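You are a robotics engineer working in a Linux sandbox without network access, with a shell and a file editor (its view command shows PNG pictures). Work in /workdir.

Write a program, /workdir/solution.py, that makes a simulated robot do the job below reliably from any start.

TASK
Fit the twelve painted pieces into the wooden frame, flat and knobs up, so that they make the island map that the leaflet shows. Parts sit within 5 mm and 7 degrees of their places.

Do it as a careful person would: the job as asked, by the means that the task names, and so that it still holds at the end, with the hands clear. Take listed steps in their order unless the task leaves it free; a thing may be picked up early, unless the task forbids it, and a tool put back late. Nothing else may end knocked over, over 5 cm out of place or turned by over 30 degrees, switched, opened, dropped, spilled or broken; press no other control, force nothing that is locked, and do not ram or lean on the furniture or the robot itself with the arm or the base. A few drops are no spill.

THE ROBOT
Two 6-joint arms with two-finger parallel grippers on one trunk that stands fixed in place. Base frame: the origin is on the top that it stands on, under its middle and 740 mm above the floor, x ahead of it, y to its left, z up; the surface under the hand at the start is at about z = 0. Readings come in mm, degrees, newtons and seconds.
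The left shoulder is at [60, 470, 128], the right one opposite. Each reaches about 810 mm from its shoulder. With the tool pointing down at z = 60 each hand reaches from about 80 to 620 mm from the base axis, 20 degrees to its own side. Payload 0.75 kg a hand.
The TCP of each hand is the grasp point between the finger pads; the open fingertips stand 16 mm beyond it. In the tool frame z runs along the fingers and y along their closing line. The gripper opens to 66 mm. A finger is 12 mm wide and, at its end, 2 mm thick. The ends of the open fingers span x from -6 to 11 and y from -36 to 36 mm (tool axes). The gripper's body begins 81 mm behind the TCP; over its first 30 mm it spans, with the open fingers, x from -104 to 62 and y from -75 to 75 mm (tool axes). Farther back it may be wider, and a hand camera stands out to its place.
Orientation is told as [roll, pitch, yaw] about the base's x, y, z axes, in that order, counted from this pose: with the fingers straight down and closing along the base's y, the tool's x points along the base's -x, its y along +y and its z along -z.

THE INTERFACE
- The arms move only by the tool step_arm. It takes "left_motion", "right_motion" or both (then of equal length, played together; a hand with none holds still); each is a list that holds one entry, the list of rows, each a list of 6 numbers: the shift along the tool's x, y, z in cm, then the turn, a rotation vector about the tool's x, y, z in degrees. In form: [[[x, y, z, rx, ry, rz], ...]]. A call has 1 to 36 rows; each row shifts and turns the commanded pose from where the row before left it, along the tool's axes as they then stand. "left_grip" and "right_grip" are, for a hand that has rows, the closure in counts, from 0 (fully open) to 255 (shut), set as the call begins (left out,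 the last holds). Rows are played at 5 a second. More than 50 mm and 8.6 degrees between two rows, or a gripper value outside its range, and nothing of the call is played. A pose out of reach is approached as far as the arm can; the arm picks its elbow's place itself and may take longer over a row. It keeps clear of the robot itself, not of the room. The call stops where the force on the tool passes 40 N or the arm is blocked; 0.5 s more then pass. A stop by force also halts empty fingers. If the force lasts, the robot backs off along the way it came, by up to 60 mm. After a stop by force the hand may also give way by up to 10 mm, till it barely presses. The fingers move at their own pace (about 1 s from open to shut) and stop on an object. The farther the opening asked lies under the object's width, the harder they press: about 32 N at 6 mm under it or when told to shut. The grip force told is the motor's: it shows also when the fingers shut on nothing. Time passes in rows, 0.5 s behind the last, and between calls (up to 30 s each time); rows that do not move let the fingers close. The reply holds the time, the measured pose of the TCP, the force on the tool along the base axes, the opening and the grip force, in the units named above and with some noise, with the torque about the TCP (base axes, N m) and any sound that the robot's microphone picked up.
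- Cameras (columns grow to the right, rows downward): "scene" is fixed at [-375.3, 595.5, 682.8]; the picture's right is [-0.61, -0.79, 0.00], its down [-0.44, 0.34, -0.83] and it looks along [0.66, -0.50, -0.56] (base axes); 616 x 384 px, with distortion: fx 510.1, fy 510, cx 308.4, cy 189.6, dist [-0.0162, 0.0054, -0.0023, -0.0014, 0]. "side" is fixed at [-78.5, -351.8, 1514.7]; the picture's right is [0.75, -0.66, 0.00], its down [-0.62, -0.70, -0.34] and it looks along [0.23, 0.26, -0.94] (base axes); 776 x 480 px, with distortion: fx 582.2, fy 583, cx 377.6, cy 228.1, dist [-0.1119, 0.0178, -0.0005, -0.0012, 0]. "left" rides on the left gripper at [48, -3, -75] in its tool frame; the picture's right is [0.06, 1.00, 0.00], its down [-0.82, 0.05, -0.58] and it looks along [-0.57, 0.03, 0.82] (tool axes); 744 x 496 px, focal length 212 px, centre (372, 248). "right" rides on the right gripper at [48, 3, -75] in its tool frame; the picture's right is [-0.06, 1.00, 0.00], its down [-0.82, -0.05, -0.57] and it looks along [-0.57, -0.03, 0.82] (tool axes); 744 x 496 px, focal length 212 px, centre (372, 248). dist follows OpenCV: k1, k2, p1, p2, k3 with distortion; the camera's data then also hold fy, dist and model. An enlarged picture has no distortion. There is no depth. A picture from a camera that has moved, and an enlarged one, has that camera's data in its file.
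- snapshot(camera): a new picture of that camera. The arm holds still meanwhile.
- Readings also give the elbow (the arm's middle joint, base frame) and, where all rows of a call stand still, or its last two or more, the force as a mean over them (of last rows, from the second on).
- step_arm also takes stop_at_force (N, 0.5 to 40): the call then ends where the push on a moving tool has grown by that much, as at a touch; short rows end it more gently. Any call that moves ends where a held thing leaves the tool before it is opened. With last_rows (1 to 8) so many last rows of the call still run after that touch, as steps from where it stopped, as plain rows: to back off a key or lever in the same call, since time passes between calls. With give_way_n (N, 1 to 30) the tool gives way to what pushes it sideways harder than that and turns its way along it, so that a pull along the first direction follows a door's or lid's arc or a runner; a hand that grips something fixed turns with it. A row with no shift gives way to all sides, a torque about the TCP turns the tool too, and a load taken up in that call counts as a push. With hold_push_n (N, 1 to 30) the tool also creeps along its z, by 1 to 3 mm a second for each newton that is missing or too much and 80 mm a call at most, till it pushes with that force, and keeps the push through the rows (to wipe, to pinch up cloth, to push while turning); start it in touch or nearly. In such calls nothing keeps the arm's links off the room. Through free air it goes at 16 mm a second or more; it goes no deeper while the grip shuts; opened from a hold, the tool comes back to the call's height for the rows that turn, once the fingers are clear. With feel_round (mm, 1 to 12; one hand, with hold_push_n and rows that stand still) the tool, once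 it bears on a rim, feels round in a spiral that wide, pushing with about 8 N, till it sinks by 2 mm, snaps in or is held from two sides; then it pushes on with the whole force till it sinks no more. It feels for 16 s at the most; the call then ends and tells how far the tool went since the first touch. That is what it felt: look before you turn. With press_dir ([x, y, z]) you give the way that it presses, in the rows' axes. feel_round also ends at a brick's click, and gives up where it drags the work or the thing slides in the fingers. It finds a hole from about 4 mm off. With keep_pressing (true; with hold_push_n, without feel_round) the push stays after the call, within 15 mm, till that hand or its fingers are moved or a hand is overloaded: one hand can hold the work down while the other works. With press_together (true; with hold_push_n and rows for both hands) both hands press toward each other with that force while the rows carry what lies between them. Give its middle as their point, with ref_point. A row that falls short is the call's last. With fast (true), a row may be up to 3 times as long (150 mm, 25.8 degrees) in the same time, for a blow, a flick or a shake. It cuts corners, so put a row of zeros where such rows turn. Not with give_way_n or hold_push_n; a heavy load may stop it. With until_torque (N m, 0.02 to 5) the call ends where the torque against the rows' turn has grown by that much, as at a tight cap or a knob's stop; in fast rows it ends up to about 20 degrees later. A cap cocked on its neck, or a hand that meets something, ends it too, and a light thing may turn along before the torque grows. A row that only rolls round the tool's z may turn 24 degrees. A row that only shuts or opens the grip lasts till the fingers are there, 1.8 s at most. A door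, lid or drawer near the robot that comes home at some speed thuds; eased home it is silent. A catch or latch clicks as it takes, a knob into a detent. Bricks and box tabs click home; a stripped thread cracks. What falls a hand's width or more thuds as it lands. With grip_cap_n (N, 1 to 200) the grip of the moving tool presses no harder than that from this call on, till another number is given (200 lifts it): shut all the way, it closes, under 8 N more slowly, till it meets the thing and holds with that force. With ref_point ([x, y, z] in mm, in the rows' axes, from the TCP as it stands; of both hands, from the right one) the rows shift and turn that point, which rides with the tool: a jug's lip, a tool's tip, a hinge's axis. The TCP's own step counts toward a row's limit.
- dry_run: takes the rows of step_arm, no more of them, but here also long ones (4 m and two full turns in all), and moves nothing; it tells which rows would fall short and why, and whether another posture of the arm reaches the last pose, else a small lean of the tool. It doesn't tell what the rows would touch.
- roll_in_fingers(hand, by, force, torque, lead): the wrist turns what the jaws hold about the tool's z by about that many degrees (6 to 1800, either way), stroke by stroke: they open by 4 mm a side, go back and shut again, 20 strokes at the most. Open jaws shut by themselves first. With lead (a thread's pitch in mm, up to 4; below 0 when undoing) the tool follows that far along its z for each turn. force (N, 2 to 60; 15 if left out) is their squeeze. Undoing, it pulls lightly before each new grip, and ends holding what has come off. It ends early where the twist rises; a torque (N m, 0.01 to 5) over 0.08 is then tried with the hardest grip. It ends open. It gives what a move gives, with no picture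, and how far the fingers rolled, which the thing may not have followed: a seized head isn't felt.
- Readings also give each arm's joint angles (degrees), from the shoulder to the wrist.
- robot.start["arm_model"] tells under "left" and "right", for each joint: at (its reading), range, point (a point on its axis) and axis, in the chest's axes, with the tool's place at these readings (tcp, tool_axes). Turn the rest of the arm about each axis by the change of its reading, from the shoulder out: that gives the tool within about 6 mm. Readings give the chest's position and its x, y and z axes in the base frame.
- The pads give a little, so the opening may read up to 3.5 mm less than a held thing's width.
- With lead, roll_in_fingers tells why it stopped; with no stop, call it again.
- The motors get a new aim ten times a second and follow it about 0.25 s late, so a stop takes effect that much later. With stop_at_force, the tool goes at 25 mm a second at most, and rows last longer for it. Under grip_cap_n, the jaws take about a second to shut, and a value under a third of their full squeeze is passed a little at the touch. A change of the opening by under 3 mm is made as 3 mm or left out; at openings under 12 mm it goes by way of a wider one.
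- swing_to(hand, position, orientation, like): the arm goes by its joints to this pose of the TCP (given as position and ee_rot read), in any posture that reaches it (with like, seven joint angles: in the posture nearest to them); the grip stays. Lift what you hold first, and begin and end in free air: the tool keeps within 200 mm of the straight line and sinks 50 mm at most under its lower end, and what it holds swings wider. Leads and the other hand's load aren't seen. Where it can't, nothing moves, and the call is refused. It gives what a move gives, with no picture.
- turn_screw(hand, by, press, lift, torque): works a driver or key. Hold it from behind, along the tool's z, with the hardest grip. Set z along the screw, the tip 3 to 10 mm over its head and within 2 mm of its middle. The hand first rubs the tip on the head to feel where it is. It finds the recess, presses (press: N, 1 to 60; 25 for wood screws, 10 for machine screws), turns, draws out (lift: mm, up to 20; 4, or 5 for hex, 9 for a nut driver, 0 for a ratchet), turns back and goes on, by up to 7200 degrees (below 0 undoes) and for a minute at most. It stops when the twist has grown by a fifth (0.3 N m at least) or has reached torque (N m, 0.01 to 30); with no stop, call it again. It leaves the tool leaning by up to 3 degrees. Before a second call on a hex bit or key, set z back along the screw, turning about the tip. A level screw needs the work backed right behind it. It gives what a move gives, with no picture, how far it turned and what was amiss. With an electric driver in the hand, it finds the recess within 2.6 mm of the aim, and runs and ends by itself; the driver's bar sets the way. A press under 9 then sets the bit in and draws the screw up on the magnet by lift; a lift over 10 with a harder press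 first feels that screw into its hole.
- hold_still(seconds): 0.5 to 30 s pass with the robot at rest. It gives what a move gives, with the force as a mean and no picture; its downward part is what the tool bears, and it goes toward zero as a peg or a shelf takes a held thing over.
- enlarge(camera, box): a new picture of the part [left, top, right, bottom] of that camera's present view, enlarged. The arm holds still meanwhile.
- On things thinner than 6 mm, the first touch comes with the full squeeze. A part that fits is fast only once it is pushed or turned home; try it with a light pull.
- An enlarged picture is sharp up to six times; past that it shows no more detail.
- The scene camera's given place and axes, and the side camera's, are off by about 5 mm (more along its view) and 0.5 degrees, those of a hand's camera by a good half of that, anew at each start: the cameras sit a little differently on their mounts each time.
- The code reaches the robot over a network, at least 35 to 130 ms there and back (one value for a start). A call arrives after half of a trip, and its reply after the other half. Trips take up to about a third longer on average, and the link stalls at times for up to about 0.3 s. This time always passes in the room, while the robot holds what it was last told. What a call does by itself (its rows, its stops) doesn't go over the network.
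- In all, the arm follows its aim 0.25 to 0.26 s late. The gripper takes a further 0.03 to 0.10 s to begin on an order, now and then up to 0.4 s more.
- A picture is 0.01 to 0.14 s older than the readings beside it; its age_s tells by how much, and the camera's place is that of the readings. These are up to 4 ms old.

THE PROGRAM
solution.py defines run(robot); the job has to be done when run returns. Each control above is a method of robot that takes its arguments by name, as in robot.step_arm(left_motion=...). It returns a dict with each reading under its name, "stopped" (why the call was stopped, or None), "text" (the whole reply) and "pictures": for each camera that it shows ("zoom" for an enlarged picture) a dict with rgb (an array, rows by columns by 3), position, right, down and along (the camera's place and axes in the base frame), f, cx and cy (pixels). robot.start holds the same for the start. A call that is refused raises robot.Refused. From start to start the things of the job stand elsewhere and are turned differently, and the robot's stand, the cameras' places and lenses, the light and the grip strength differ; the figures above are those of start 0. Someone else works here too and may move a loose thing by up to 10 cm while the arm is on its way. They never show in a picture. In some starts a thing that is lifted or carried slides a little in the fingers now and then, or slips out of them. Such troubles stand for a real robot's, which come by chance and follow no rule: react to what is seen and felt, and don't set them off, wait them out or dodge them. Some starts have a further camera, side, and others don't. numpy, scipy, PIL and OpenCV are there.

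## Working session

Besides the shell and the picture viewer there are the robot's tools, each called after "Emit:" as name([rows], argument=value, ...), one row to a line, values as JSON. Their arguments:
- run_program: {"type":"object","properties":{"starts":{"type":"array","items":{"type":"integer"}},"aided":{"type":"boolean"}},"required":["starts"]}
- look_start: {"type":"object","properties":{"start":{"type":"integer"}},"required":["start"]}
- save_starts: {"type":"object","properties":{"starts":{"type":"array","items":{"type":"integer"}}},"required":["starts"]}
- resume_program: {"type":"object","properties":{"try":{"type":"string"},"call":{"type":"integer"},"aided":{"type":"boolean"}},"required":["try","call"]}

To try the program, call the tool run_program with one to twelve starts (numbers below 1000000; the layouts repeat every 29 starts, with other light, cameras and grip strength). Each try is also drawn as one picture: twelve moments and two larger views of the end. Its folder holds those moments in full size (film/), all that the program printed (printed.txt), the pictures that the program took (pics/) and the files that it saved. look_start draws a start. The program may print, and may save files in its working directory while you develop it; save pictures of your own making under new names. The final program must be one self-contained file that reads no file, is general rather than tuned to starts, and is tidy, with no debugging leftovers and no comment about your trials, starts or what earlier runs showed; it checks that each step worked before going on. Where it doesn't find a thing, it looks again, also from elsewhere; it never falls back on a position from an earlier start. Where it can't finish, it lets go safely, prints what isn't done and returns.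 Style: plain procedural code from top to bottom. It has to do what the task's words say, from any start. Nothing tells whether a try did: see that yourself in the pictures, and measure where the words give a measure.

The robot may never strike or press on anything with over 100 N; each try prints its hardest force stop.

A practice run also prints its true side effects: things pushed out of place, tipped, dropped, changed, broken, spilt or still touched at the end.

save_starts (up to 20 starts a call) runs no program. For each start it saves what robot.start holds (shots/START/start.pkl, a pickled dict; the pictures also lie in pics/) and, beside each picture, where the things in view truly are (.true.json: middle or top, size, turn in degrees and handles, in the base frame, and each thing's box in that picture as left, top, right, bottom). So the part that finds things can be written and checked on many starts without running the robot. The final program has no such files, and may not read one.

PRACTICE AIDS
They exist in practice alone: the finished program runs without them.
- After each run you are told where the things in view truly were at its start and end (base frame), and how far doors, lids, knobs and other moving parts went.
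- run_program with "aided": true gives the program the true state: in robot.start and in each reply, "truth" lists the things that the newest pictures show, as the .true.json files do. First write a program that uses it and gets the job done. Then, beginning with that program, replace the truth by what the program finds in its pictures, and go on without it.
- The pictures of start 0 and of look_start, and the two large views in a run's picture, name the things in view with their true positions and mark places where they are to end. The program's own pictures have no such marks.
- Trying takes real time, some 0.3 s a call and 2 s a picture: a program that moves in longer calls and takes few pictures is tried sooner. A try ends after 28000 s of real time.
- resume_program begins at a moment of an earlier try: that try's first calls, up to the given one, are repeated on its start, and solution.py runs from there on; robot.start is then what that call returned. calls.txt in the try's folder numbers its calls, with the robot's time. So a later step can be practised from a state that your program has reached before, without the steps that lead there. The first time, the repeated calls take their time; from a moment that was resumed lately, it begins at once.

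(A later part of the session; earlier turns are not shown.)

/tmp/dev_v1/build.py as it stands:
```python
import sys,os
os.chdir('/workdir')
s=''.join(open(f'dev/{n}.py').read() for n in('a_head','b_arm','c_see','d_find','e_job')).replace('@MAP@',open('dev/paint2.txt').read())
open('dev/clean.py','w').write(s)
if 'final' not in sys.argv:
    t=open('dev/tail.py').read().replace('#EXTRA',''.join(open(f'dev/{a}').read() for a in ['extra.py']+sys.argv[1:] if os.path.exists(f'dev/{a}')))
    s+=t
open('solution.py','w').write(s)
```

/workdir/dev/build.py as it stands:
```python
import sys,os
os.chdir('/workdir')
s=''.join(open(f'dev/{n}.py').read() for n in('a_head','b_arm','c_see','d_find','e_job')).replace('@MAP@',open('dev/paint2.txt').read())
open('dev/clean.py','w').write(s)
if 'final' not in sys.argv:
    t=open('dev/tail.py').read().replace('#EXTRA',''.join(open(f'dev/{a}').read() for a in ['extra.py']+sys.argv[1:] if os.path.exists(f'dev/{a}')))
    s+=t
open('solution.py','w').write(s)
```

```bash
cd /workdir && cat > dev/rooms.py <<'EOF'
import sys,re,numpy as np
from collections import defaultdict
def nums(s): return [float(x) for x in re.findall(r'-?\d+\.?\d*',s)]
R=defaultdict(list);O=defaultdict(list);C=defaultdict(int);S=defaultdict(list)
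for d in sys.argv[1:]:
    cur=None;fresh=False
    for l in open(d+'/verbose.txt'):
        t=l.split('] ',1)[-1]
        if t.startswith('=== plan'): cur=int(t.split()[2]);dips=0
        elif t.startswith('entry'): room=nums(t)[-1]
        elif t.startswith('dipped'): R[cur].append(room);fresh=True;dips+=1
        elif t.startswith('CAUGHT'): C[cur]+=1
        elif t.startswith('lies_home') and fresh:
            v=nums(t);O[cur].append((v[1]-v[-2],v[2]-v[-1],v[4]));fresh=False;S[cur].append(dips)
np.set_printoptions(precision=2,suppress=True,linewidth=200)
for p in sorted(R):
    o=np.array(O[p]);print(p,len(R[p]),'room',np.sort(R[p])[:5],np.median(R[p]).round(2),'caught',C[p],'redips',sum(S[p])-len(S[p]),'off mean',o.mean(0),'sd',o.std(0),'worst',np.sort(np.hypot(o[:,0],o[:,1]))[-4:])
EOF
python3 dev/rooms.py runs/020* runs/022* runs/026* runs/029*
```

```text
0 39 room [2.52 2.52 2.52 2.52 2.52] 2.52 caught 0 redips 3 off mean [ 0.62 -0.34 -0.04] sd [0.67 0.44 0.44] worst [1.88 1.89 2.14 3.25]
1 37 room [2.5  2.51 2.52 2.52 2.52] 2.52 caught 0 redips 0 off mean [ 0.62 -0.3   0.03] sd [0.81 1.15 0.26] worst [1.97 2.22 2.77 6.94]
2 34 room [2.5  2.51 2.52 2.52 2.52] 2.52 caught 0 redips 0 off mean [-0.1  -0.12  0.05] sd [0.56 0.43 0.13] worst [1.17 1.19 1.56 1.72]
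3 35 room [1.52 1.72 1.92 2.04 2.06] 2.42 caught 0 redips 0 off mean [-0.96 -0.22 -0.04] sd [0.9  0.68 0.15] worst [2.23 2.86 3.41 4.7 ]
4 33 room [0.92 1.41 1.43 1.45 1.69] 1.92 caught 0 redips 0 off mean [ 0.3  -0.38  0.09] sd [0.56 0.44 0.17] worst [1.47 1.57 1.91 2.4 ]
5 33 room [2.5  2.5  2.5  2.51 2.51] 2.55 caught 0 redips 0 off mean [ 0.66 -0.55 -0.02] sd [0.66 0.29 0.16] worst [1.56 1.6  1.62 1.77]
6 33 room [0.89 0.95 0.97 1.11 1.12] 1.51 caught 0 redips 0 off mean [ 0.04 -0.74 -0.01] sd [0.65 0.49 0.15] worst [1.52 1.53 1.74 2.42]
7 37 room [1.92 1.92 2.03 2.12 2.12] 2.52 caught 0 redips 3 off mean [-1.02 -0.32 -0.12] sd [0.69 0.71 0.24] worst [2.09 2.11 2.85 4.18]
8 34 room [-0.08  0.12  0.15  0.36  0.52] 0.92 caught 0 redips 1 off mean [0.45 0.44 0.04] sd [0.61 0.47 0.22] worst [1.38 1.42 2.06 3.26]
9 33 room [0.78 1.52 1.69 1.7  1.71] 1.92 caught 0 redips 0 off mean [0.17 0.41 0.16] sd [0.73 0.36 0.19] worst [1.57 1.8  1.81 1.82]
10 33 room [-0.65 -0.09  0.22  0.24  0.28] 0.72 caught 0 redips 0 off mean [-0.09  0.53 -0.04] sd [0.99 0.49 0.27] worst [2.3  2.48 2.54 3.02]
11 34 room [1.31 1.32 1.32 1.32 1.52] 1.72 caught 0 redips 0 off mean [-0.7   0.49 -0.02] sd [1.07 0.61 0.2 ] worst [2.72 2.98 3.21 5.7 ]
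```

```bash
cd /workdir && cat > /tmp/c6.py <<'EOF'
import sys,re,numpy as np
def nums(s): return [float(x) for x in re.findall(r'-?\d+\.?\d*',s)]
for d in sys.argv[1:]:
    fresh=False;buf=[]
    for l in open(d+'/verbose.txt'):
        t=l.split('] ',1)[-1]
        if t.startswith('=== plan'): plan=t.strip()
        if t.startswith(('piece in tray','settle','sink','hold')): buf.append(l.strip()[:120])
        if t.startswith('dipped'): fresh=True
        elif t.startswith('lies_home') and fresh:
            v=nums(t);fresh=False
            if np.hypot(v[1]-v[-2],v[2]-v[-1])>2.7: print(d,plan);print('   '+'\n   '.join(buf[-4:]));print('   ',t.strip())
EOF
python3 /tmp/c6.py runs/020* runs/022* runs/026* runs/029*
```

```text
runs/020_start10 === plan 3 right (96, 12) bend 72 None
   [398 343s] hold 12.1 [-0.69 -0.02 -0.4  -0.17 -0.34  0.43]
   [398 343s] piece in tray [-0.52 -6.11  3.09 -0.03  0.74]
   [404 346s] settle False 6 0.35 [ 0.42 -1.62  0.   -0.13 -0.23 -0.04] 0.64
   [408 348s] sink 4 0.3 [-5.6, -6.1, 3.1]
    lies_home 3 True [-1.87  0.18  0.07 -0.01  0.53] packed [0.9 0.9]
runs/020_start10 === plan 7 right (60, 0) bend 74 None
   [641 492s] hold 10.9 [-0.89  0.32 -1.2   1.01 -1.16  0.38]
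   [641 492s] piece in tray [-2.58 -3.59  3.84  0.13  0.4 ]
   [647 496s] settle False 6 0.35 [ 0.92 -1.21  0.    0.24 -0.19 -0.11] 1.68
   [651 498s] sink 4 0.85 [-1.4, -0.1, 5.4]
    lies_home 7 True [-1.9   1.28  0.32 -0.29  0.6 ] packed [0.9 1.8]
runs/020_start12 === plan 11 right (-84, 0) bend 75 None
   [740 561s] hold 10.9 [ 0.68 -0.06 -0.76 -0.3   0.1   0.01]
   [740 561s] piece in tray [-6.48  0.97  4.43 -0.04  0.78]
   [741 562s] settle True 1 0.35 [ 0.05  0.18  0.    0.09 -0.82 -0.08] 0.78
   [745 563s] sink 4 1.28 [0.4, 0.5, 5.2]
    lies_home 11 True [-2.06 -0.55  0.27 -0.47  0.54] packed [ 0.9 -0.9]
runs/020_start8 === plan 1 left (180, -12) bend 51 None
   [301 288s] hold 11.5 [-0.5   0.1  -0.47 -0.39 -0.44  0.03]
   [301 288s] piece in tray [ 1.8  -0.62  3.95  0.3   0.54]
   [307 291s] settle False 6 0.35 [-2.75 -0.    0.   -0.62  0.17 -0.17] 6.04
   [311 293s] sink 4 6.1 [-2.3, 2.8, 10.0]
    lies_home 1 False [2.21 6.94 5.06 0.96 9.27] packed [-1.2  0.9]
runs/022_start33 === plan 0 left (72, 12) bend 66 None
   [236 281s] hold 10.9 [ 0.87 -0.23 -1.33 -1.2  -8.94 -3.37]
   [236 282s] piece in tray [ 1.73 -1.98  4.44 -0.41  2.31]
   [242 285s] settle False 6 0.35 [ 0.74 -0.39  0.    0.07 -0.28  0.  ] 1.05
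   [246 287s] sink 4 0.53 [-1.4, 2.0, 3.6]
    lies_home 0 True [ 2.06 -0.45 -0.3  -2.46  0.42] packed [-0.9  0.9]
runs/022_start51 === plan 7 right (24, -24) bend 84 None
   [707 587s] hold 12.2 [-2.63  1.34  0.25 -1.84 -1.57  0.44]
   [707 587s] piece in tray [-0.86 -5.72  3.21 -0.07  1.37]
   [711 589s] settle True 4 0.35 [ 0.2  -0.22  0.   -0.01  0.2   0.27] 0.56
   [715 591s] sink 4 2.36 [-4.9, -3.5, 9.5]
    lies_home 7 False [-1.39  5.3   4.52  0.05  9.82] packed [0.9 1.8]
runs/022_start52 === plan 11 right (-84, 0) bend 80 None
   [833 701s] hold 10.9 [ 0.47 -0.23 -1.25 -0.7   0.41  0.49]
   [833 701s] piece in tray [-5.27  0.87  3.93 -0.1   0.23]
   [837 703s] settle True 4 0.35 [-0.21 -0.13  0.    0.36 -0.43  0.11] 1.12
   [841 706s] sink 4 0.75 [-3.3, -4.4, 3.3]
    lies_home 11 False [-4.8  -0.71  0.26 -0.04  0.7 ] packed [ 0.9 -0.9]
runs/022_start54 === plan 11 right (36, 0) bend 98 None
   [802 641s] hold 10.8 [-0.96 -0.04 -0.98  0.01  0.37  0.48]
   [802 642s] piece in tray [-2.87 -0.35  3.93  0.11  0.48]
   [805 643s] settle True 3 0.35 [-0.22 -0.16  0.    0.02 -0.05  0.07] -0.45
   [809 646s] sink 4 0.88 [-1.3, -3.7, 4.5]
    lies_home 11 True [-0.81  1.21  0.54  0.19  0.48] packed [ 0.9 -0.9]
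runs/026_start35 === plan 8 left (-100, 0) bend 75 None
   [732 584s] hold 10.8 [ 0.76  0.09 -4.34  0.2  -0.61  1.14]
   [732 584s] piece in tray [ 1.15  0.57  3.98 -0.11  0.39]
   [734 585s] settle True 2 0.35 [-0.03 -0.16  0.   -0.28 -0.56 -0.09] -1.78
   [735 586s] sink 1 0.7 [-1.8, 4.5, 2.6]
    lies_home 8 True [ 2.36 -0.89 -0.04  0.02  0.47] packed [-0.9 -0.9]
runs/026_start40 === plan 3 right (40, 0) bend 82 None
   [356 330s] hold 11.0 [ 0.14 -0.08 -0.61 -0.06  0.55  0.59]
   [356 330s] piece in tray [-1.73 -4.63  3.65 -0.11  1.15]
   [362 333s] settle False 6 0.35 [ 0.18 -1.94  0.   -0.03 -0.43 -0.1 ] 3.4
   [363 334s] sink 1 0.49 [-4.8, -5.7, 0.3]
    lies_home 3 True [-2.51  0.88  0.07 -0.09  0.41] packed [0.9 0.9]
runs/026_start41 === plan 10 left (-50, 0) bend 61 None
   [820 664s] hold 10.9 [ 1.29  0.15 -1.26 -0.04 -1.66  1.1 ]
   [820 664s] piece in tray [-0.22 -0.38  3.92  0.32  1.2 ]
   [823 667s] settle True 3 0.35 [-0.3  -0.16  0.   -0.19  0.12  0.11] -0.28
   [827 670s] sink 4 0.8 [-2.7, 8.2, 6.6]
    lies_home 10 True [ 1.76  0.99  0.36 -0.76  1.07] packed [-0.6 -0.9]
runs/026_start42 === plan 11 right (20, 0) bend 81 None
   [903 696s] hold 11.2 [ 0.85  0.18 -0.85  0.24 -0.14  1.17]
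   [903 696s] piece in tray [-4.3   0.3   2.75  0.18  0.44]
   [907 699s] settle True 4 0.35 [ 0.06 -0.03  0.    0.15  0.14 -0.06] 0.03
   [908 700s] sink 1 0.5 [-1.6, -2.6, 3.6]
    lies_home 11 True [-0.27  2.09  0.08 -0.11  0.86] packed [ 0.9 -0.9]
runs/026_start49 === plan 1 left (80, 24) bend 63 None
   [267 266s] hold 12.2 [-0.15 -0.02 -0.24  0.1  -1.37  0.6 ]
   [267 266s] piece in tray [ 0.43 -1.84  2.96 -0.18  1.76]
   [273 269s] settle False 6 0.35 [ 1.87  0.59 -0.   -0.25 -0.3   0.06] 1.01
   [274 269s] sink 1 0.08 [-5.1, 7.4, 2.2]
    lies_home 1 True [ 1.33 -0.22  0.39  0.47  0.64] packed [-1.2  0.9]
runs/026_start84 === plan 3 right (80, 24) bend 103 None
   [353 324s] hold 11.9 [-1.36 -0.   -0.27  0.25 -0.12 -0.07]
   [353 324s] piece in tray [-0.94 -5.77  5.21 -0.14  0.85]
   [355 325s] settle True 2 0.35 [-0.14 -0.26  0.    0.21 -0.57  0.18] 2.98
   [359 327s] sink 4 1.48 [-1.4, -2.9, 9.9]
    lies_home 3 False [-2.45  4.2   4.15  0.27  8.52] packed [0.9 0.9]
```

```bash
cd /workdir && cat dev/joints.py | head -30; python3 dev/joints.py runs/022_start52 828 846; python3 dev/joints.py runs/020_start12 736 749;  python3 dev/joints.py runs/026_start35 728 739
```

```text
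import sys;sys.path.insert(0,'/workdir/dev')
from replay import *
m=load();globals().update({k:v for k,v in vars(m).items() if not k.startswith('_') and k not in('run',)})
def series(run):
    calls=pickle.load(open(run+'/calls.pkl','rb'))
    arms={s:make_arm(calls[0][2],s,g) for s,g in(('left',1),('right',-1))};out=[]
    for n,(name,kw,r) in enumerate(calls):
        if not isinstance(r,dict): continue
        if name=='swing_to':
            a=arms[kw['hand']];a.command=shift(*kw['position'])@turned('xyz',kw['orientation'])@downward(0);a.halted=False;take_reading(a,r)
        if name=='step_arm':
            for s,a in arms.items():
                if s+'_motion' in kw:
                    c0,q0=inverse(a,a.command),a.joints;rows=kw[s+'_motion'][0]
                    for row in rows:
                        cp=a.command;a.command=a.command@twist(np.array(row)*(10,10,10,1,1,1))
                    take_reading(a,r)
                    if r['stopped']: a.halted=True
                    if not a.halted: out.append(SimpleNamespace(n=n,side=s,c0=c0,cp=inverse(a,cp),c=inverse(a,a.command),q0=q0,q=a.joints,rows=len(rows),force=r[s+'_force'],gap=a.gap,z=read_tool(r,s)[2,3],tool=read_tool(r,s),arm=a))
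    return out
if __name__=='__main__':
    S=series(sys.argv[1])
    for s in S:
        if int(sys.argv[2])<=s.n<=int(sys.argv[3]): print(s.n,s.side[0],s.rows,'dc',' '.join(f'{x:5.2f}' for x in s.c-s.c0),'| dq',' '.join(f'{x:5.2f}' for x in s.q-s.q0),'| lead',' '.join(f'{x:5.2f}' for x in s.c-s.q),f'z {s.z:.1f}',s.force)
    print(s.q)
828 r 1 dc -0.01 -0.20  0.00  0.01 -0.09 -0.00 | dq  0.03 -0.20 -0.02 -0.05  0.04  0.05 | lead -0.03 -0.16 -0.12  0.15 -0.55  0.13 z 49.2 [-2.3, -2.1, 2.3]
829 r 1 dc  0.01 -0.14 -0.01 -0.03  0.02  0.03 | dq  0.00 -0.09 -0.05  0.07 -0.12 -0.03 | lead -0.01 -0.21 -0.08  0.06 -0.41  0.19 z 48.7 [0.5, -0.5, 3.7]
830 r 1 dc  0.00 -0.11 -0.02  0.03 -0.06 -0.01 | dq  0.02 -0.06  0.07 -0.07 -0.05  0.05 | lead -0.03 -0.26 -0.18  0.16 -0.42  0.12 z 47.9 [-0.4, 1.0, 2.6]
831 r 1 dc  0.00 -0.00 -0.00  0.00  0.00  0.00 | dq -0.03 -0.05 -0.06  0.09  0.07 -0.07 | lead  0.00 -0.21 -0.12  0.07 -0.49  0.20 z 47.8 [-1.3, -0.2, 2.5]
834 r 1 dc -0.43  2.48  1.39  0.03 -0.11 -0.53 | dq -0.32  0.77  1.01  0.01 -0.10 -0.32 | lead -0.11  1.50  0.26  0.09 -0.50 -0.02 z 49.1 [4.0, 8.0, -1.4]
835 r 1 dc  0.44 -0.61  0.10  0.01 -0.05  0.20 | dq  0.01  0.09  0.31  0.17 -0.10 -0.06 | lead  0.33  0.80  0.05 -0.07 -0.45  0.25 z 48.3 [3.0, 4.1, -0.9]
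836 r 1 dc -0.24  0.04 -0.72  0.09 -0.05 -0.03 | dq  0.02 -0.01 -0.01  0.00  0.00  0.02 | lead  0.07  0.85 -0.66  0.01 -0.50  0.20 z 48.3 [-0.2, -0.2, -2.3]
837 r 1 dc  0.01 -0.00 -0.05  0.00  0.00  0.01 | dq -0.02 -0.01 -0.14 -0.02 -0.01 -0.01 | lead  0.10  0.86 -0.57  0.03 -0.49  0.22 z 48.9 [-1.7, -3.0, -2.7]
838 r 1 dc -0.10 -1.28  0.44  0.08 -0.11 -0.04 | dq -0.03 -0.14 -0.00  0.22 -0.23 -0.22 | lead  0.02 -0.29 -0.13 -0.12 -0.36  0.41 z 47.8 [1.2, 1.3, 2.7]
839 r 1 dc -0.01 -0.20 -0.00  0.11 -0.12 -0.11 | dq -0.01 -0.28 -0.02 -0.00 -0.26 -0.01 | lead  0.02 -0.21 -0.11 -0.01 -0.22  0.30 z 45.7 [-1.0, 0.4, 3.6]
840 r 1 dc -0.00 -0.16 -0.01 -0.00 -0.13 -0.00 | dq  0.01 -0.11  0.12 -0.00 -0.23  0.01 | lead  0.00 -0.26 -0.24 -0.01 -0.13  0.29 z 44.3 [-1.4, -2.1, 4.1]
841 r 1 dc  0.01 -0.03  0.06 -0.00 -0.11  0.01 | dq  0.02 -0.05 -0.04 -0.05  0.21 -0.06 | lead -0.01 -0.23 -0.15  0.05 -0.44  0.35 z 44.1 [-3.3, -4.4, 3.3]
842 r 1 dc  0.00  0.00  0.00  0.00  0.00  0.00 | dq -0.02  0.03  0.03  0.16 -0.01 -0.09 | lead  0.01 -0.26 -0.17 -0.11 -0.43  0.44 z 44.2 [-0.6, 0.2, -1.0]
843 r 2 dc  0.21  5.04 -4.15 -0.16  6.97  0.20 | dq -0.00  3.25 -3.61  0.02  6.86  0.05 | lead  0.22  1.52 -0.71 -0.28 -0.32  0.59 z 87.2 [-0.2, 0.0, -4.5]
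844 r 1 dc  0.00  0.00  0.00  0.00  0.00  0.00 | dq  0.02  0.13 -0.07 -0.08  0.14 -0.06 | lead  0.20  1.39 -0.64 -0.20 -0.46  0.65 z 88.6 [1.7, 2.1, -3.5]
845 r 1 dc  0.00 -0.00 -0.00  0.00  0.00  0.00 | dq -0.02  0.05  0.02  0.07 -0.05 -0.04 | lead  0.23  1.33 -0.67 -0.27 -0.42  0.69 z 88.9 [1.5, 2.6, -2.7]
[  7.02  98.84 101.32  -1.81  87.75  -2.31]
736 r 1 dc -0.00 -0.09 -0.01  0.00 -0.08 -0.01 | dq  0.00 -0.01  0.01  0.00 -0.02 -0.00 | lead -0.15  0.16 -0.42  0.04 -0.11 -0.07 z 51.5 [-0.9, -2.3, 2.5]
737 r 1 dc -0.00 -0.07  0.00  0.00 -0.01 -0.00 | dq -0.01 -0.06 -0.07 -0.00  0.00 -0.01 | lead -0.14  0.16 -0.35  0.04 -0.12 -0.06 z 51.3 [-0.7, -0.6, 2.1]
738 r 1 dc  0.00  0.00  0.00  0.00  0.00  0.00 | dq  0.01  0.04  0.08 -0.03 -0.18  0.02 | lead -0.15  0.12 -0.44  0.07  0.06 -0.08 z 51.2 [0.7, 2.7, 1.7]
741 r 1 dc -0.35  2.59  1.65  0.14 -0.35 -0.47 | dq -0.23  0.99  1.51  0.18 -0.17 -0.43 | lead -0.27  1.72 -0.29  0.04 -0.12 -0.13 z 52.0 [4.1, 8.9, -3.0]
742 r 1 dc  0.12 -1.91 -0.19  0.18 -0.17 -0.04 | dq -0.02 -0.20  0.06  0.10 -0.21 -0.07 | lead -0.14  0.01 -0.53  0.11 -0.08 -0.10 z 50.1 [0.6, 0.0, 2.7]
743 r 1 dc -0.01 -0.17  0.03  0.05 -0.10 -0.04 | dq -0.01 -0.20 -0.06  0.06 -0.22 -0.05 | lead -0.13  0.04 -0.44  0.10  0.04 -0.09 z 48.8 [0.7, 0.9, 2.5]
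744 r 1 dc -0.01 -0.17 -0.03  0.03 -0.11 -0.02 | dq  0.01 -0.01  0.15  0.01 -0.17  0.10 | lead -0.15 -0.12 -0.62  0.12  0.10 -0.21 z 48.0 [0.3, 0.9, 2.8]
745 r 1 dc  0.01 -0.06  0.07  0.00 -0.08  0.05 | dq  0.00 -0.03  0.03  0.00 -0.06 -0.01 | lead -0.15 -0.15 -0.58  0.13  0.07 -0.16 z 47.6 [0.4, 0.5, 5.2]
746 r 1 dc  0.00 -0.00 -0.00  0.00  0.00  0.00 | dq -0.00 -0.36  0.04  0.06  0.10 -0.05 | lead -0.14  0.22 -0.62  0.07 -0.03 -0.11 z 44.5 [-1.0, -2.4, 0.8]
747 r 2 dc  0.19  5.00 -4.14 -0.12  6.63  0.34 | dq  0.10  3.38 -3.90 -0.11  6.14  0.59 | lead -0.05  1.83 -0.86  0.06  0.46 -0.36 z 91.1 [0.6, 1.4, -2.9]
748 r 1 dc  0.00  0.00  0.00  0.00  0.00  0.00 | dq  0.07 -0.04 -0.42 -0.03  0.62 -0.19 | lead -0.12  1.87 -0.44  0.09 -0.17 -0.18 z 92.9 [0.2, 0.1, -3.9]
749 r 1 dc  0.00 -0.00  0.00 -0.00 -0.00  0.00 | dq -0.02  0.06  0.03  0.05 -0.06 -0.03 | lead -0.10  1.81 -0.47  0.04 -0.10 -0.15 z 93.2 [-0.1, 0.1, -4.1]
[  5.74  99.64 101.82   3.81  87.82  -4.61]
728 l 1 dc  0.18 -1.80 -0.01 -0.00  0.01  0.02 | dq  0.03 -0.77  0.03 -0.08 -0.24  0.06 | lead -0.09  0.39 -0.36  0.11  0.32 -0.31 z 48.7 [-0.5, -0.6, 3.4]
729 l 1 dc  0.01 -0.14  0.02 -0.04 -0.12  0.03 | dq -0.01 -0.22  0.03 -0.00 -0.24 -0.01 | lead -0.06  0.47 -0.37  0.07  0.45 -0.28 z 46.8 [0.0, -0.2, 1.9]
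730 l 1 dc  0.00 -0.00 -0.00  0.00  0.00  0.00 | dq  0.01 -0.00  0.04 -0.00 -0.04  0.01 | lead -0.07  0.47 -0.42  0.07  0.49 -0.28 z 46.6 [0.0, -0.3, 2.0]
733 l 1 dc -0.23  1.85  0.77 -0.04 -0.41  0.03 | dq -0.05 -0.04 -0.05  0.07  0.09  0.02 | lead -0.24  2.36  0.41 -0.04 -0.01 -0.28 z 46.5 [4.0, -5.6, -1.7]
734 l 1 dc  0.19  0.08  0.12  0.03  0.04 -0.41 | dq  0.01  0.14  0.58 -0.01 -0.31 -0.28 | lead -0.06  2.30 -0.05  0.01  0.35 -0.40 z 44.8 [5.3, -8.4, -1.7]
735 l 1 dc -0.00 -1.93 -0.28  0.02 -0.27  0.15 | dq  0.04 -0.14  0.18 -0.09 -0.26  0.09 | lead -0.10  0.51 -0.51  0.12  0.34 -0.34 z 42.8 [-1.8, 4.5, 2.6]
736 l 1 dc  0.00  0.00  0.00  0.00  0.00  0.00 | dq -0.04 -0.19 -0.04  0.28  0.16 -0.16 | lead -0.06  0.70 -0.47 -0.15  0.18 -0.18 z 41.4 [-4.4, 6.6, 1.1]
737 l 2 dc  0.24  4.63 -4.02 -0.24  6.76  0.28 | dq  0.03  2.95 -3.53 -0.28  6.09  0.02 | lead  0.15  2.37 -0.96 -0.11  0.85  0.08 z 82.7 [1.0, -1.6, -3.5]
738 l 1 dc  0.00 -0.00  0.00  0.00  0.00  0.00 | dq  0.10  0.20  0.01 -0.14  0.04  0.24 | lead  0.05  2.17 -0.97  0.03  0.81 -0.16 z 84.3 [1.8, -4.3, -2.1]
739 l 1 dc  0.00 -0.00 -0.00  0.00  0.00  0.00 | dq  0.03  0.04  0.02 -0.07 -0.06  0.05 | lead  0.02  2.14 -0.99  0.10  0.88 -0.21 z 84.5 [2.6, -5.2, -4.0]
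[  5.07  99.88 101.92   3.68  87.02  -4.23]
```

```bash
cd /workdir && python3 dev/build.py final && wc dev/clean.py solution.py && sed -n 1,420p dev/clean.py | cut -c1-160
```

```text
  1519   8185  68334 dev/clean.py
  1519   8185  68334 solution.py
  3038  16370 136668 total
"""Fit the twelve pieces of the island map into their wooden frame.

The hand cameras find the frame, the leaflet and the pieces. Each piece is taken by its knob,
measured in the fingers, lowered into its gap and slid against its neighbours, row by row as
the leaflet shows.

Lengths are in mm, angles in degrees, and poses are 4 x 4 matrices. The frame's axes run along
the map (x to its right, y to its top) from the middle of its underside. A piece has the same
axes, from the point of its underside below the knob.
"""
from itertools import islice, product
from types import SimpleNamespace

import cv2
import numpy as np
from numpy.linalg import inv, norm
from scipy.ndimage import gaussian_filter1d
from scipy.optimize import least_squares
from scipy.spatial.transform import Rotation

# The leaflet's map, one letter to CELL mm, and each letter's colour as log(R/G) and log(B/G)
# against the table top.
CELL = 3.0
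MAP = """
~~~~~~~~~~~~~~~~~~~~~~~~~~~~~~~~~~~~~~~~~~~~~~~~~~~~~~~~~~~~~~~~~~~~~~~~
~~~~~~~~~~~~~~~~~~~~~~~~~~~~~~~~~~~~~~~~~~~~~~~~~~~~~~~~~~~~~~~~~~~~~~~~
~~~~~~*~~~~~~~~~~~~~~~~~~~~~--~~~~~~~~~~~~~~~~~~~~~~~~~~~~~~~~~~~~~~~~~~
~~~~~**~~~~~~~~~~~~~~~~~~~-------~~~~~~~~~~~~~~~~~~~~~~~~~~~~~~~pp~~~~~~
~~~~~***~~~~~~~~~~~~~~-------------~~~~~~~~~~~~~~~~~~~~~~~~~~~~pppppp~~~
~~~~****~~~~~~~~~----------......----~~~~~~~~~~~~~~~~~~~~~~~~~~pppppp~~~
~~~~****~~~~~~~~--------...........----~~~~~~~~~~~~~~~~~~~~~~~~pppppp~~~
~~~~rr**~~~~~~~-----.................------~~~~~~~~~~~~~~~~~~~~pppppp~~~
~~rrrrrr~~~~~~---..........,,,,,,,.....----~~~~~~~~~~~~~~~~~~~~ppp~~~~~~
~~~rrrr~~~~~~~---..........,,,,,,,,,....---~~~~~~~~~~~~~~~~~~~~~~~~~~~~~
~~~~~~~~~~~~~---....,,,,..,,,,,,,,,,,*...--~~~~~~~~~~~~~~~~~~~~~~~~~~~~~
~~~~~~~~~~~~~---...,,,,,,,,,,,*,,,,,***...-----------~~~~~~~~~~~~~~~~~~~
~~~~~~~~~~~~---...,,,,,,,,,,,**,,,,AAAAA,..**....-------~~~~~~~~~~~~~~~~
~~~~~~~~~~~~--...,,,,,,,,,,,,AAA,,,AAAAA,,.**........------~~~~~~~~~~~~~
~~~~~~~~~~~---...,,,,,,,,,,,AAAAA,AAAAAAA,AAAA,,,........--~~~~~~~~~~~~~
~~~~~~~~~~~--...,,,,,,,,,,,AAAAAAAAAAAAAAAAAAAA,,*,,,.....--~~~~~~~~~~~~
~~~~~~~~~~~--..,,,,,,,,,,,,AAAAAAAA*AAA,,AAAAAA,,**,,,,,...-~~~~~~~~~~~~
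~~~~~~~~~~~--..,,,,,^,,,^,AAAAAAAAAAAA,,AAAAAAAAAAAA,,,,....---~~~~~~~~~
~~~~~~~~~~---...,,,,^,,,^^,,,,,,,,AAAAA,AAAAAAAAAAAA,,,,,....----~~~~~~~
~~~~~~~~~---....,,,^^,,^^^,,,,,,,,AAAAA,,,,,,,,AAAAAA,,,,,......--~~~~~~
~~~~~~~~---....,,,,,^,,^^^,,,,,,AAAAAAAA,,,,,,,AAAAAA,,,,,,,.....--~~~~~
~~~~~~~---....,,^,,,^^,^^^,,,,,,AAAAAAAA,,,,,,,AAAAAAA,,,,,,,....--~~~~~
~~~~~~---...,,,,^,,,^^,^^,,,,,,,,,,,,,,,,,,,,,,A,,,,,,,,,,,,,,...---~~~~
~~~~~~--...,,,,,,,,,,,,^^,,,,,,,,,,,,,,,,,,,,,,,,,,,,,,,,,,,,,...---~~~~
~~~~~~--...,,,,,,^,,,,,,,,,,,,,,,,,,,,,,,,,,,,=,,,,,,,,,,,,,,,...---~~~~
~~~~~~--...,,,,^^^^,,^,,,,,,,oooo,,,,,,,,,,=====,,,,,,rr,,,,,,...---~~~~
~~~~~~~~...,,,^^^^^,,^^,,,,,,oooooo,,,,,,,=======,,,,rrrr,,,,,...---~~~~
~~~~~~~-...,,,^^^,,,,^^^,,,,oooooooooo,,,===========,rrrr,,,,,...---~~~~
~~~~~~~--...,,,^^^,,,,^^^,,ooooooooooo,,=============**rr,,,,,,..---~~~~
~~~~~~~--...,,,^^^,,,,^^^^,ooooooooooo,,=============****,,,,,,,----~~~~
~~~~~~~---...,,,^^^^,,,,,,,,oooooooooo,,=============****,,,,,,..--~~~~~
~~~~~~~~---...,,^^^^,,,,,,,,,oooooooo,,==============****,,,,,...--~~~~~
~~~~~~~~~--...,,^^^,,,,,,,,,,ooooo,,,,,===============**=,,,,,...--~~~~~
~~~~~~~~~---..,,,^^,,,,,,,,,,,,,,o,,,,,==================,,,,,...---~~~~
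~~~~~~~~~~--...,,,,,,,,,,,,,,,,,,o,,,,,,=================,,,,,,...--~~~~
~~~~~~~~~~--...,,,,,,,^,,,,,,,,,,o,,,,,,================,,,,,,....--~~~~
~~~~~~~~~~--....,,,,,,^^,,,,,,,,oo,,,,,,,===============,,,,,,....--~~~~
~~~~~~~~~~---....,,,,,^^^,,,,,,oo,,,,,,,,,============,,,,,,.....---~~~~
~~~~~~~~~~~----...,,,,,^^,,,,,,o,,,,,,,,,,,======,,,,,,,,,......---~~~~~
~~~~~~~~~~~~----...,,,,,,,,,,,o,,,,,,,,,,,,,====,,,,,,,.......---~~~~~~~
~~~~~~~~~~~~~~---...,,,,,,,,,,o,,,,,,,,,,,,,,==,,..........---~~~~~~~~~~
~~~~~~~~~~~~~~~--....,,,,,,,,,oo,,,,,,,,,,,,,...........----~~~~~~~~~~~~
~~~~~~~~~~~~~~~---.....,,,,,,,,o,,,,,,,.......--..-----~~--~~~~~~~~~~~~~
~~~~~~~~~~~~~~~~----....,,,,,,,,o,,,,........-------~~~~~~~~~~~~~~~~~~~~
~~~~~~~~~~~~~~~~~----....,,,,,,,oo......----------~~~~~~~~~~~~~~~==~~~~~
~~~~~~~~~~~~~~~~~~----....,,,,,,o.....-----~~~~~~~~~~~~~~~~~~~~~~==~~~~~
~~~~~~~~~~~~~~~~~~~~---.......,oo..-----~~~~~~~~~~~~~~~~~~~~~~~~===~~~~~
~~~~r~~r~~r~~~~~~~~~~---.....---------~~~~~~~~~~~~~~~~~~~~~~~~~=======~~
~~~rrrrrrrr~~~~~~~~~~~---------~---~~~~~~~~~~~~~~~~~~~~~~~~~~~~~~==~~~~~
~~rrrrrrrr~~~~~~~~~~~~~--------~~~~~~~~~~~~~~~~~~~~~~~~~~~~~~~~~~==~~~~~
~~rr~rr~rr~~~~~~~~~~~~~~----~~~~~~~~~~~~~~~~~~~~~~~~~~~~~~~~~~~~~~~~~~~~
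~~~~~~~~~~~~~~~~~~~~~~~~~~~~~~~~~~~~~~~~~~~~~~~~~~~~~~~~~~~~~~~~~~~~~~~~
~~~~~~~~~~~~~~~~~~~~~~~~~~~~~~~~~~~~~~~~~~~~~~~~~~~~~~~~~~~~~~~~~~~~~~~~
~~~~~~~~~~~~~~~~~~~~~~~~~~~~~~~~~~~~~~~~~~~~~~~~~~~~~~~~~~~~~~~~~~~~~~~~
""".split()
PAINT = {
    "~": (-0.56, 0.34), "-": (-0.35, 0.22), "o": (-0.57, 0.54),    # sea, shallows, lake
    ".": (0.04, -0.24), ",": (-0.20, -0.65), "=": (0.13, -0.62),   # sand, grass, field
    "^": (-0.53, -0.24), "A": (0.11, 0.04), "*": (-0.05, 0.13),    # forest, rock, white
    "r": (0.86, -0.28), "p": (0.36, 0.59),                         # red, purple
}
# The map is cut midway between these points, one to a piece: far row first, left to right.
SEEDS = np.array([
    (-84.16, 58.04), (-32.93, 46.94), (21.02, 62.95), (79.98, 51.95),
    (-88.15, 1.97), (-28.92, -5.98), (36.00, 12.99), (88.06, -8.95),
    (-74.14, -55.05), (-17.94, -62.09), (30.97, -40.10), (82.03, -63.09),
])
# The pieces go in row by row. Each is slid a little off its exact place, towards the rim and
# those before it, which leaves the play in the frame to the ones that follow.
ORDER = (0, 1, 2, 3, 4, 5, 6, 7, 8, 9, 11, 10)
PACKING = np.array([
    (-0.9, 0.9), (-1.2, 0.9), (-1.6, 0.9), (0.9, 0.9),
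    (-0.9, 1.4), (0.1, 1.9), (-0.8, 2.2), (0.9, 1.8),
    (-0.9, -0.9), (0.3, -0.9), (-0.6, -0.9), (0.9, -0.9),
])
MAP_HALF = np.array([108.0, 81.0])
WOOD_INSET, PAINT_INSET = 0.42, 0.75      # of a piece's body and of its paint from the cut
THICKNESS = 8.0
FRAME_HALF = np.array([124.5, 97.5])
RIM_WIDTH, RIM_TOP, FLOOR = 16.0, 23.0, 16.0
WALL_BEHIND_FRAME = 390.0
LEAFLET_HALF_WIDTH, LEAFLET_HEIGHT, LEAFLET_LEAN = 210.0, 265.0, 30.0
LEAFLET_MAPS = ((133.5, 69.0, 0.49, 0.49), (-5.0, 77.0, 0.49, 0.42))   # middle and scale

SHOULDER = np.array([60.0, 470.0, 128.0])
UPPER_ARM, FOREARM, HAND = 305.9, 300.0, 200.0
REACH = 596.0
# Joints: azimuth, upper arm's rise, elbow's bend, forearm's roll, wrist's pitch, tool's spin.
JOINT_RANGE = np.array([(-165, 11, 0, -100, 12, -168), (165, 175, 160, 100, 122, 168)])
# How far a joint's command has to lead it against the arm's weight and against its friction:
# a fixed part, and a part for each mm that the tool is out from the shoulder.
SAG = np.array([(0, -0.1, -0.55, 0, 0, 0), (0, 0.0023, 0, 0, 0, 0)])
FRICTION = np.array([(0.2, 0.05, 0.35, 0.15, 0.15, 0.2), (0, 0.0014, 0, 0, 0, 0)])
FINGERTIP = np.array([8.0, 33.7, 16.0])   # the open finger's corner that its camera sees
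HAND_BOXES = (
    ((-22, 22), (-75, 75), (-111, -81)),    # rail
    ((-18, 18), (-50, 50), (-81, -60)),     # roots of the fingers
    ((22, 64), (-14, 14), (-95, -68)),      # camera
    ((-104, -22), (-28, 28), (-111, -81)),  # bracket
    ((-130, -50), (-28, 28), (-155, -105)),
    ((-40, 35), (-35, 35), (-200, -111)),   # wrist
)
WIDE, AJAR, SHUT = 0, 125, 255            # grip counts
MARGIN = 10.0                             # kept between the arm and anything tall
CARRY_HEIGHT = 60.0                       # of a carried piece's underside
HOVER, ENTRY, DIP = 13.0, 7.5, 3.5        # of a piece over the floor: above, at and in its gap
RELAY_COST = 6.0                          # of a change of hands, against awkward postures
MOST_STEPS, MOST_TROUBLES, MOST_VAIN_SURVEYS = 70, 20, 4


class Trouble(Exception):
    """A step did not work out as it should."""


# ---------------------------------------------------------------- poses

def pose(turn, place):
    result = np.eye(4)
    result[:3, :3], result[:3, 3] = turn, place
    return result


def shift(x=0.0, y=0.0, z=0.0):
    return pose(np.eye(3), (x, y, z))


def turned(axes, angles):
    return pose(Rotation.from_euler(axes, angles, degrees=True).as_matrix(), 0)


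def planar(x, y, yaw, z=0.0):
    return shift(x, y, z) @ turned("Z", yaw)


def twist(change):
    """The pose that a shift and a rotation vector make."""
    return pose(Rotation.from_rotvec(change[3:], degrees=True).as_matrix(), change[:3])


def untwist(frame):
    return np.r_[frame[:3, 3], Rotation.from_matrix(frame[:3, :3]).as_rotvec(degrees=True)]


def apply(frame, points):
    return np.asarray(points) @ frame[:3, :3].T + frame[:3, 3]


def heading(frame):
    return np.degrees(np.arctan2(frame[1, 0] - frame[0, 1], frame[0, 0] + frame[1, 1]))


def tilt(frame):
    return np.degrees(np.arccos(min(1.0, frame[2, 2])))


def levelled(frame, z):
    return planar(frame[0, 3], frame[1, 3], heading(frame), z)


def downward(yaw, pitch=0.0):
    """The tool pointing down; a positive pitch swings the fingers away from the camera's side."""
    return turned("ZY", (yaw, 180 - pitch))


def raised(points, z):
    return np.concatenate([points, np.full(points.shape[:-1] + (1,), z)], axis=-1)


def by_cost(options):
    return sorted((each for each in options if each[0] < np.inf), key=lambda each: each[0])


# ---------------------------------------------------------------- shapes of the puzzle

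def rectangle(half):
    return np.array([(-1, -1), (1, -1), (1, 1), (-1, 1)]) * half


def cut_normal(index, other):
    across = SEEDS[other] - SEEDS[index]
    return across / norm(across)


def cell_outline(index, inset):
    """The corners of one piece on the map, counter-clockwise."""
    corners = rectangle(MAP_HALF - inset)
    for other in set(range(len(SEEDS))) - {index}:
        beyond = (corners - (SEEDS[index] + SEEDS[other]) / 2) @ cut_normal(index, other) + inset
        kept = []
        for a, b, at_a, at_b in zip(corners, np.roll(corners, -1, 0), beyond, np.roll(beyond, -1)):
            if at_a <= 0:
                kept.append(a)
            if at_a * at_b < 0:
                kept.append(a + (b - a) * at_a / (at_a - at_b))
        corners = np.array(kept)
    return corners


def side_normals(corners):
    sides = np.roll(corners, -1, axis=-2) - corners
    return sides[..., ::-1] * (1, -1) / norm(sides, axis=-1, keepdims=True)


def outside_by(corners, points):
    """How far points lie outside a convex outline; negative inside it."""
    return ((points[..., None, :] - corners) * side_normals(corners)).sum(-1).max(-1)


def separation(first, second):
    """The gap between two convex outlines, negative if they overlap; either may be a stack."""
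    def beyond(corners, points):
        offsets = points[..., :, None, :] - corners[..., None, :, :]
        return (offsets * side_normals(corners)[..., None, :, :]).sum(-1).min(-2).max(-1)
    return np.maximum(beyond(first, second), beyond(second, first))


def laid_out(corners, places):
    """An outline as seen from above at a pose, or at each of a stack of poses."""
    return corners @ np.swapaxes(places[..., :2, :2], -1, -2) + places[..., None, :2, 3]


def outline_points(corners, end_gap):
    """Points 1 mm apart along an outline, short of its corners, and their outward normals."""
    points, normals = [], []
    for a, b, normal in zip(corners, np.roll(corners, -1, 0), side_normals(corners)):
        for along in np.arange(end_gap, norm(b - a) - end_gap):
            points.append(a + (b - a) * along / norm(b - a))
            normals.append(normal)
    return np.array(points), np.array(normals)


def letters_at(points):
    cells = ((points * (1, -1) + MAP_HALF) // CELL).astype(int)
    cells = np.clip(cells, 0, (len(MAP[0]) - 1, len(MAP) - 1))
    return np.array([list(row) for row in MAP])[cells[..., 1], cells[..., 0]]


def paint_at(points):
    letters = letters_at(points)
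    colours = np.zeros(letters.shape + (3,))
    for letter, colour in PAINT.items():
        colours[letters == letter, :2] = colour
    return colours


def grid(xs, ys):
    return np.stack(np.meshgrid(xs, ys), axis=-1)


def centred_grid(half_x, half_y):
    return grid(*(CELL * np.arange(-(half // CELL), half // CELL + 1) for half in (half_x, half_y)))


def make_pattern(colours, weights):
    """A kernel whose correlation with colour_layers is 1 less the relative squared error."""
    weights = weights[..., None]
    kernel = np.concatenate([2 * weights * colours, -weights], axis=-1)
    return (kernel / (weights * colours ** 2).sum()).astype(np.float32)


def piece_pattern(knob, outline, yaw):
    points = centred_grid(48, 48) @ turned("Z", yaw)[:2, :2]
    outside = outside_by(outline, points)
    weights = np.select([norm(points, axis=-1) < 9, outside < 0, outside < 6], [0.0, 1.0, 0.5])
    return make_pattern(paint_at(points + knob) * (outside < 0)[..., None], weights)


def frame_pattern(yaw):
    points = centred_grid(165, 165) @ turned("Z", yaw)[:2, :2]
    outside = outside_by(rectangle(FRAME_HALF), points)
    on_rim = (outside < 0) & (outside > -RIM_WIDTH)
    weights = np.select([outside < -RIM_WIDTH, outside < 0, outside < 20], [0.0, 1.0, 0.6])
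    return make_pattern(on_rim[..., None] * np.array([0.25, -0.1, -0.2]), weights)


def leaflet_pattern():
    """The leaflet's lowest 135 mm, where it shows the finished map twice."""
    points = centred_grid(LEAFLET_HALF_WIDTH, 66) + (0, 69)
    colours, weights = np.zeros(points.shape[:2] + (3,)), np.zeros(points.shape[:2])
    for x, y, *scale in LEAFLET_MAPS:
        on_map = (points - (x, y)) / scale
        outside = outside_by(rectangle(MAP_HALF), on_map)
        colours[outside < RIM_WIDTH], weights[outside < RIM_WIDTH] = (0.4, 0.0, -0.2), 1
        colours[outside < 0] = 0.8 * paint_at(on_map[outside < 0]) + (0, 0.08, 0)
    return make_pattern(colours, weights)


def make_marks(points, z, normals, contrasts, skyline=False):
    """Marks are points on a body's level edges, one to a row. The columns hold the point, the
    edge's normal, the mix of colours that falls along the normal, and whether the edge counts
    only while the wall below it is out of sight."""
    contrasts = np.broadcast_to(contrasts, (len(points), 3))
    contrasts = contrasts / norm(contrasts, axis=1, keepdims=True)
    return np.c_[raised(points, z), raised(normals, 0), contrasts, np.full(len(points), skyline)]


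def moved_marks(frame, marks):
    return np.c_[apply(frame, marks[:, :3]), marks[:, 3:6] @ frame[:3, :3].T, marks[:, 6:]]


def rim_marks():
    outer, outward = outline_points(rectangle(FRAME_HALF), 4)
    inner, into_rim = outline_points(rectangle(FRAME_HALF - RIM_WIDTH), 6)
    return make_marks(np.r_[outer, inner], RIM_TOP, np.r_[outward, -into_rim], (0.4, -1, 0), True)


def make_piece(index):
    cut = cell_outline(index, WOOD_INSET)
    moments = cv2.moments(cut.astype(np.float32))
    knob = np.array([moments["m10"], moments["m01"]]) / moments["m00"]
    points, normals = outline_points(cell_outline(index, PAINT_INSET), 2.5)
    letters = letters_at(np.array([points - 1.5 * normals, points + 1.5 * normals]))
    blue, green = (np.isin(letters, list(kinds)).all(axis=0) for kinds in ("~-o", ",^="))
    contrasts = np.where(blue[:, None], (-1, 1, 0), (-1, 2, -1))
    return SimpleNamespace(
        index=index, name=f"piece {index % 4 + 1} of row {index // 4 + 1}",
        knob=knob, outline=cut - knob, packing=PACKING[index],
        patterns={yaw: piece_pattern(knob, cut - knob, yaw) for yaw in range(0, 360, 8)},
        edge_marks=make_marks(points - knob, THICKNESS, normals, contrasts)[blue | green],
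        paint_marks=None,   # edges within the painting, taken from the first close look
        pose=None,          # where it was last seen lying loose
        seat=None,          # its pose in the frame, once it is fitted
        last_near=None,     # where to look for it first when it is lost
        failed_grasps=[],
    )


def all_marks(piece):
    if piece.paint_marks is None:
        return piece.edge_marks
    return np.r_[piece.edge_marks, piece.paint_marks]


# ---------------------------------------------------------------- the arm's geometry

def forward(arm, joints):
    azimuth, rise, bend, roll, pitch, spin = joints
    return (shift(*arm.shoulder) @ turned("ZY", (azimuth, -rise)) @ shift(UPPER_ARM)
            @ turned("Y", bend) @ shift(FOREARM) @ turned("XYX", (roll, pitch, spin))
            @ shift(HAND) @ turned("Y", 90))


def inverse(arm, tool):
    x, y, z = apply(tool, (0, 0, -HAND)) - arm.shoulder
    cosine = (x * x + y * y + z * z - UPPER_ARM ** 2 - FOREARM ** 2) / (2 * UPPER_ARM * FOREARM)
    bend = np.arccos(np.clip(cosine, -1, 1))
    rise = np.arctan2(z, np.hypot(x, y)) + np.arctan2(
        FOREARM * np.sin(bend), UPPER_ARM + FOREARM * np.cos(bend))
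    azimuth, rise, bend = np.degrees([np.arctan2(y, x), rise, bend])
    wrist = turned("ZY", (azimuth, bend - rise)).T @ tool @ turned("Y", -90)
    return np.r_[azimuth, rise, bend, Rotation.from_matrix(wrist[:3, :3]).as_euler("XYX", True)]


def tool_pose(arm, joints=None):
    """Where the tool truly is when the joints read so; by default, now."""
    joints = arm.joints if joints is None else joints
    return shift(*arm.base_error) @ forward(arm, joints + arm.joint_error)


def joints_for(arm, tool):
    return inverse(arm, shift(*-arm.base_error) @ tool) - arm.joint_error


def read_tool(reply, side):
    turn = turned("xyz", reply[side + "_ee_rot"]) @ downward(0)
    return shift(*reply[side + "_position"]) @ turn


def camera_pose(shot):
    axes = np.column_stack([shot["right"], shot["down"], shot["along"]])
    return pose(Rotation.from_matrix(axes).as_matrix(), shot["position"])


def make_arm(start, side, sign):
    tool, shot = read_tool(start, side), start["pictures"][side]
    arm = SimpleNamespace(
        side=side, sign=sign, shoulder=SHOULDER * (1, sign, 1),
        command=tool, halted=True,               # while halted, the command is only roughly known
        extra_lead=np.zeros(6),                  # what its small moves have shown it needs
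        joint_error=np.zeros(6), base_error=np.zeros(3),
        mount=inv(tool) @ camera_pose(shot),     # the camera's pose in the tool's axes
        tint=np.ones(3),                         # the table's colour in this camera
        sightings=[], fingertips=None,           # what its calibration rests on
        piece=None, hold=None,                   # what it holds, and its pose in the tool's axes
    )
    arm.given_mount = arm.mount
    take_reading(arm, start)
    return arm


def box_points(box):
    spans = (np.linspace(low, high, int((high - low) // 30) + 2) for low, high in box)
    return list(product(*spans))


HAND_POINTS = np.concatenate([box_points(box) for box in HAND_BOXES])
```

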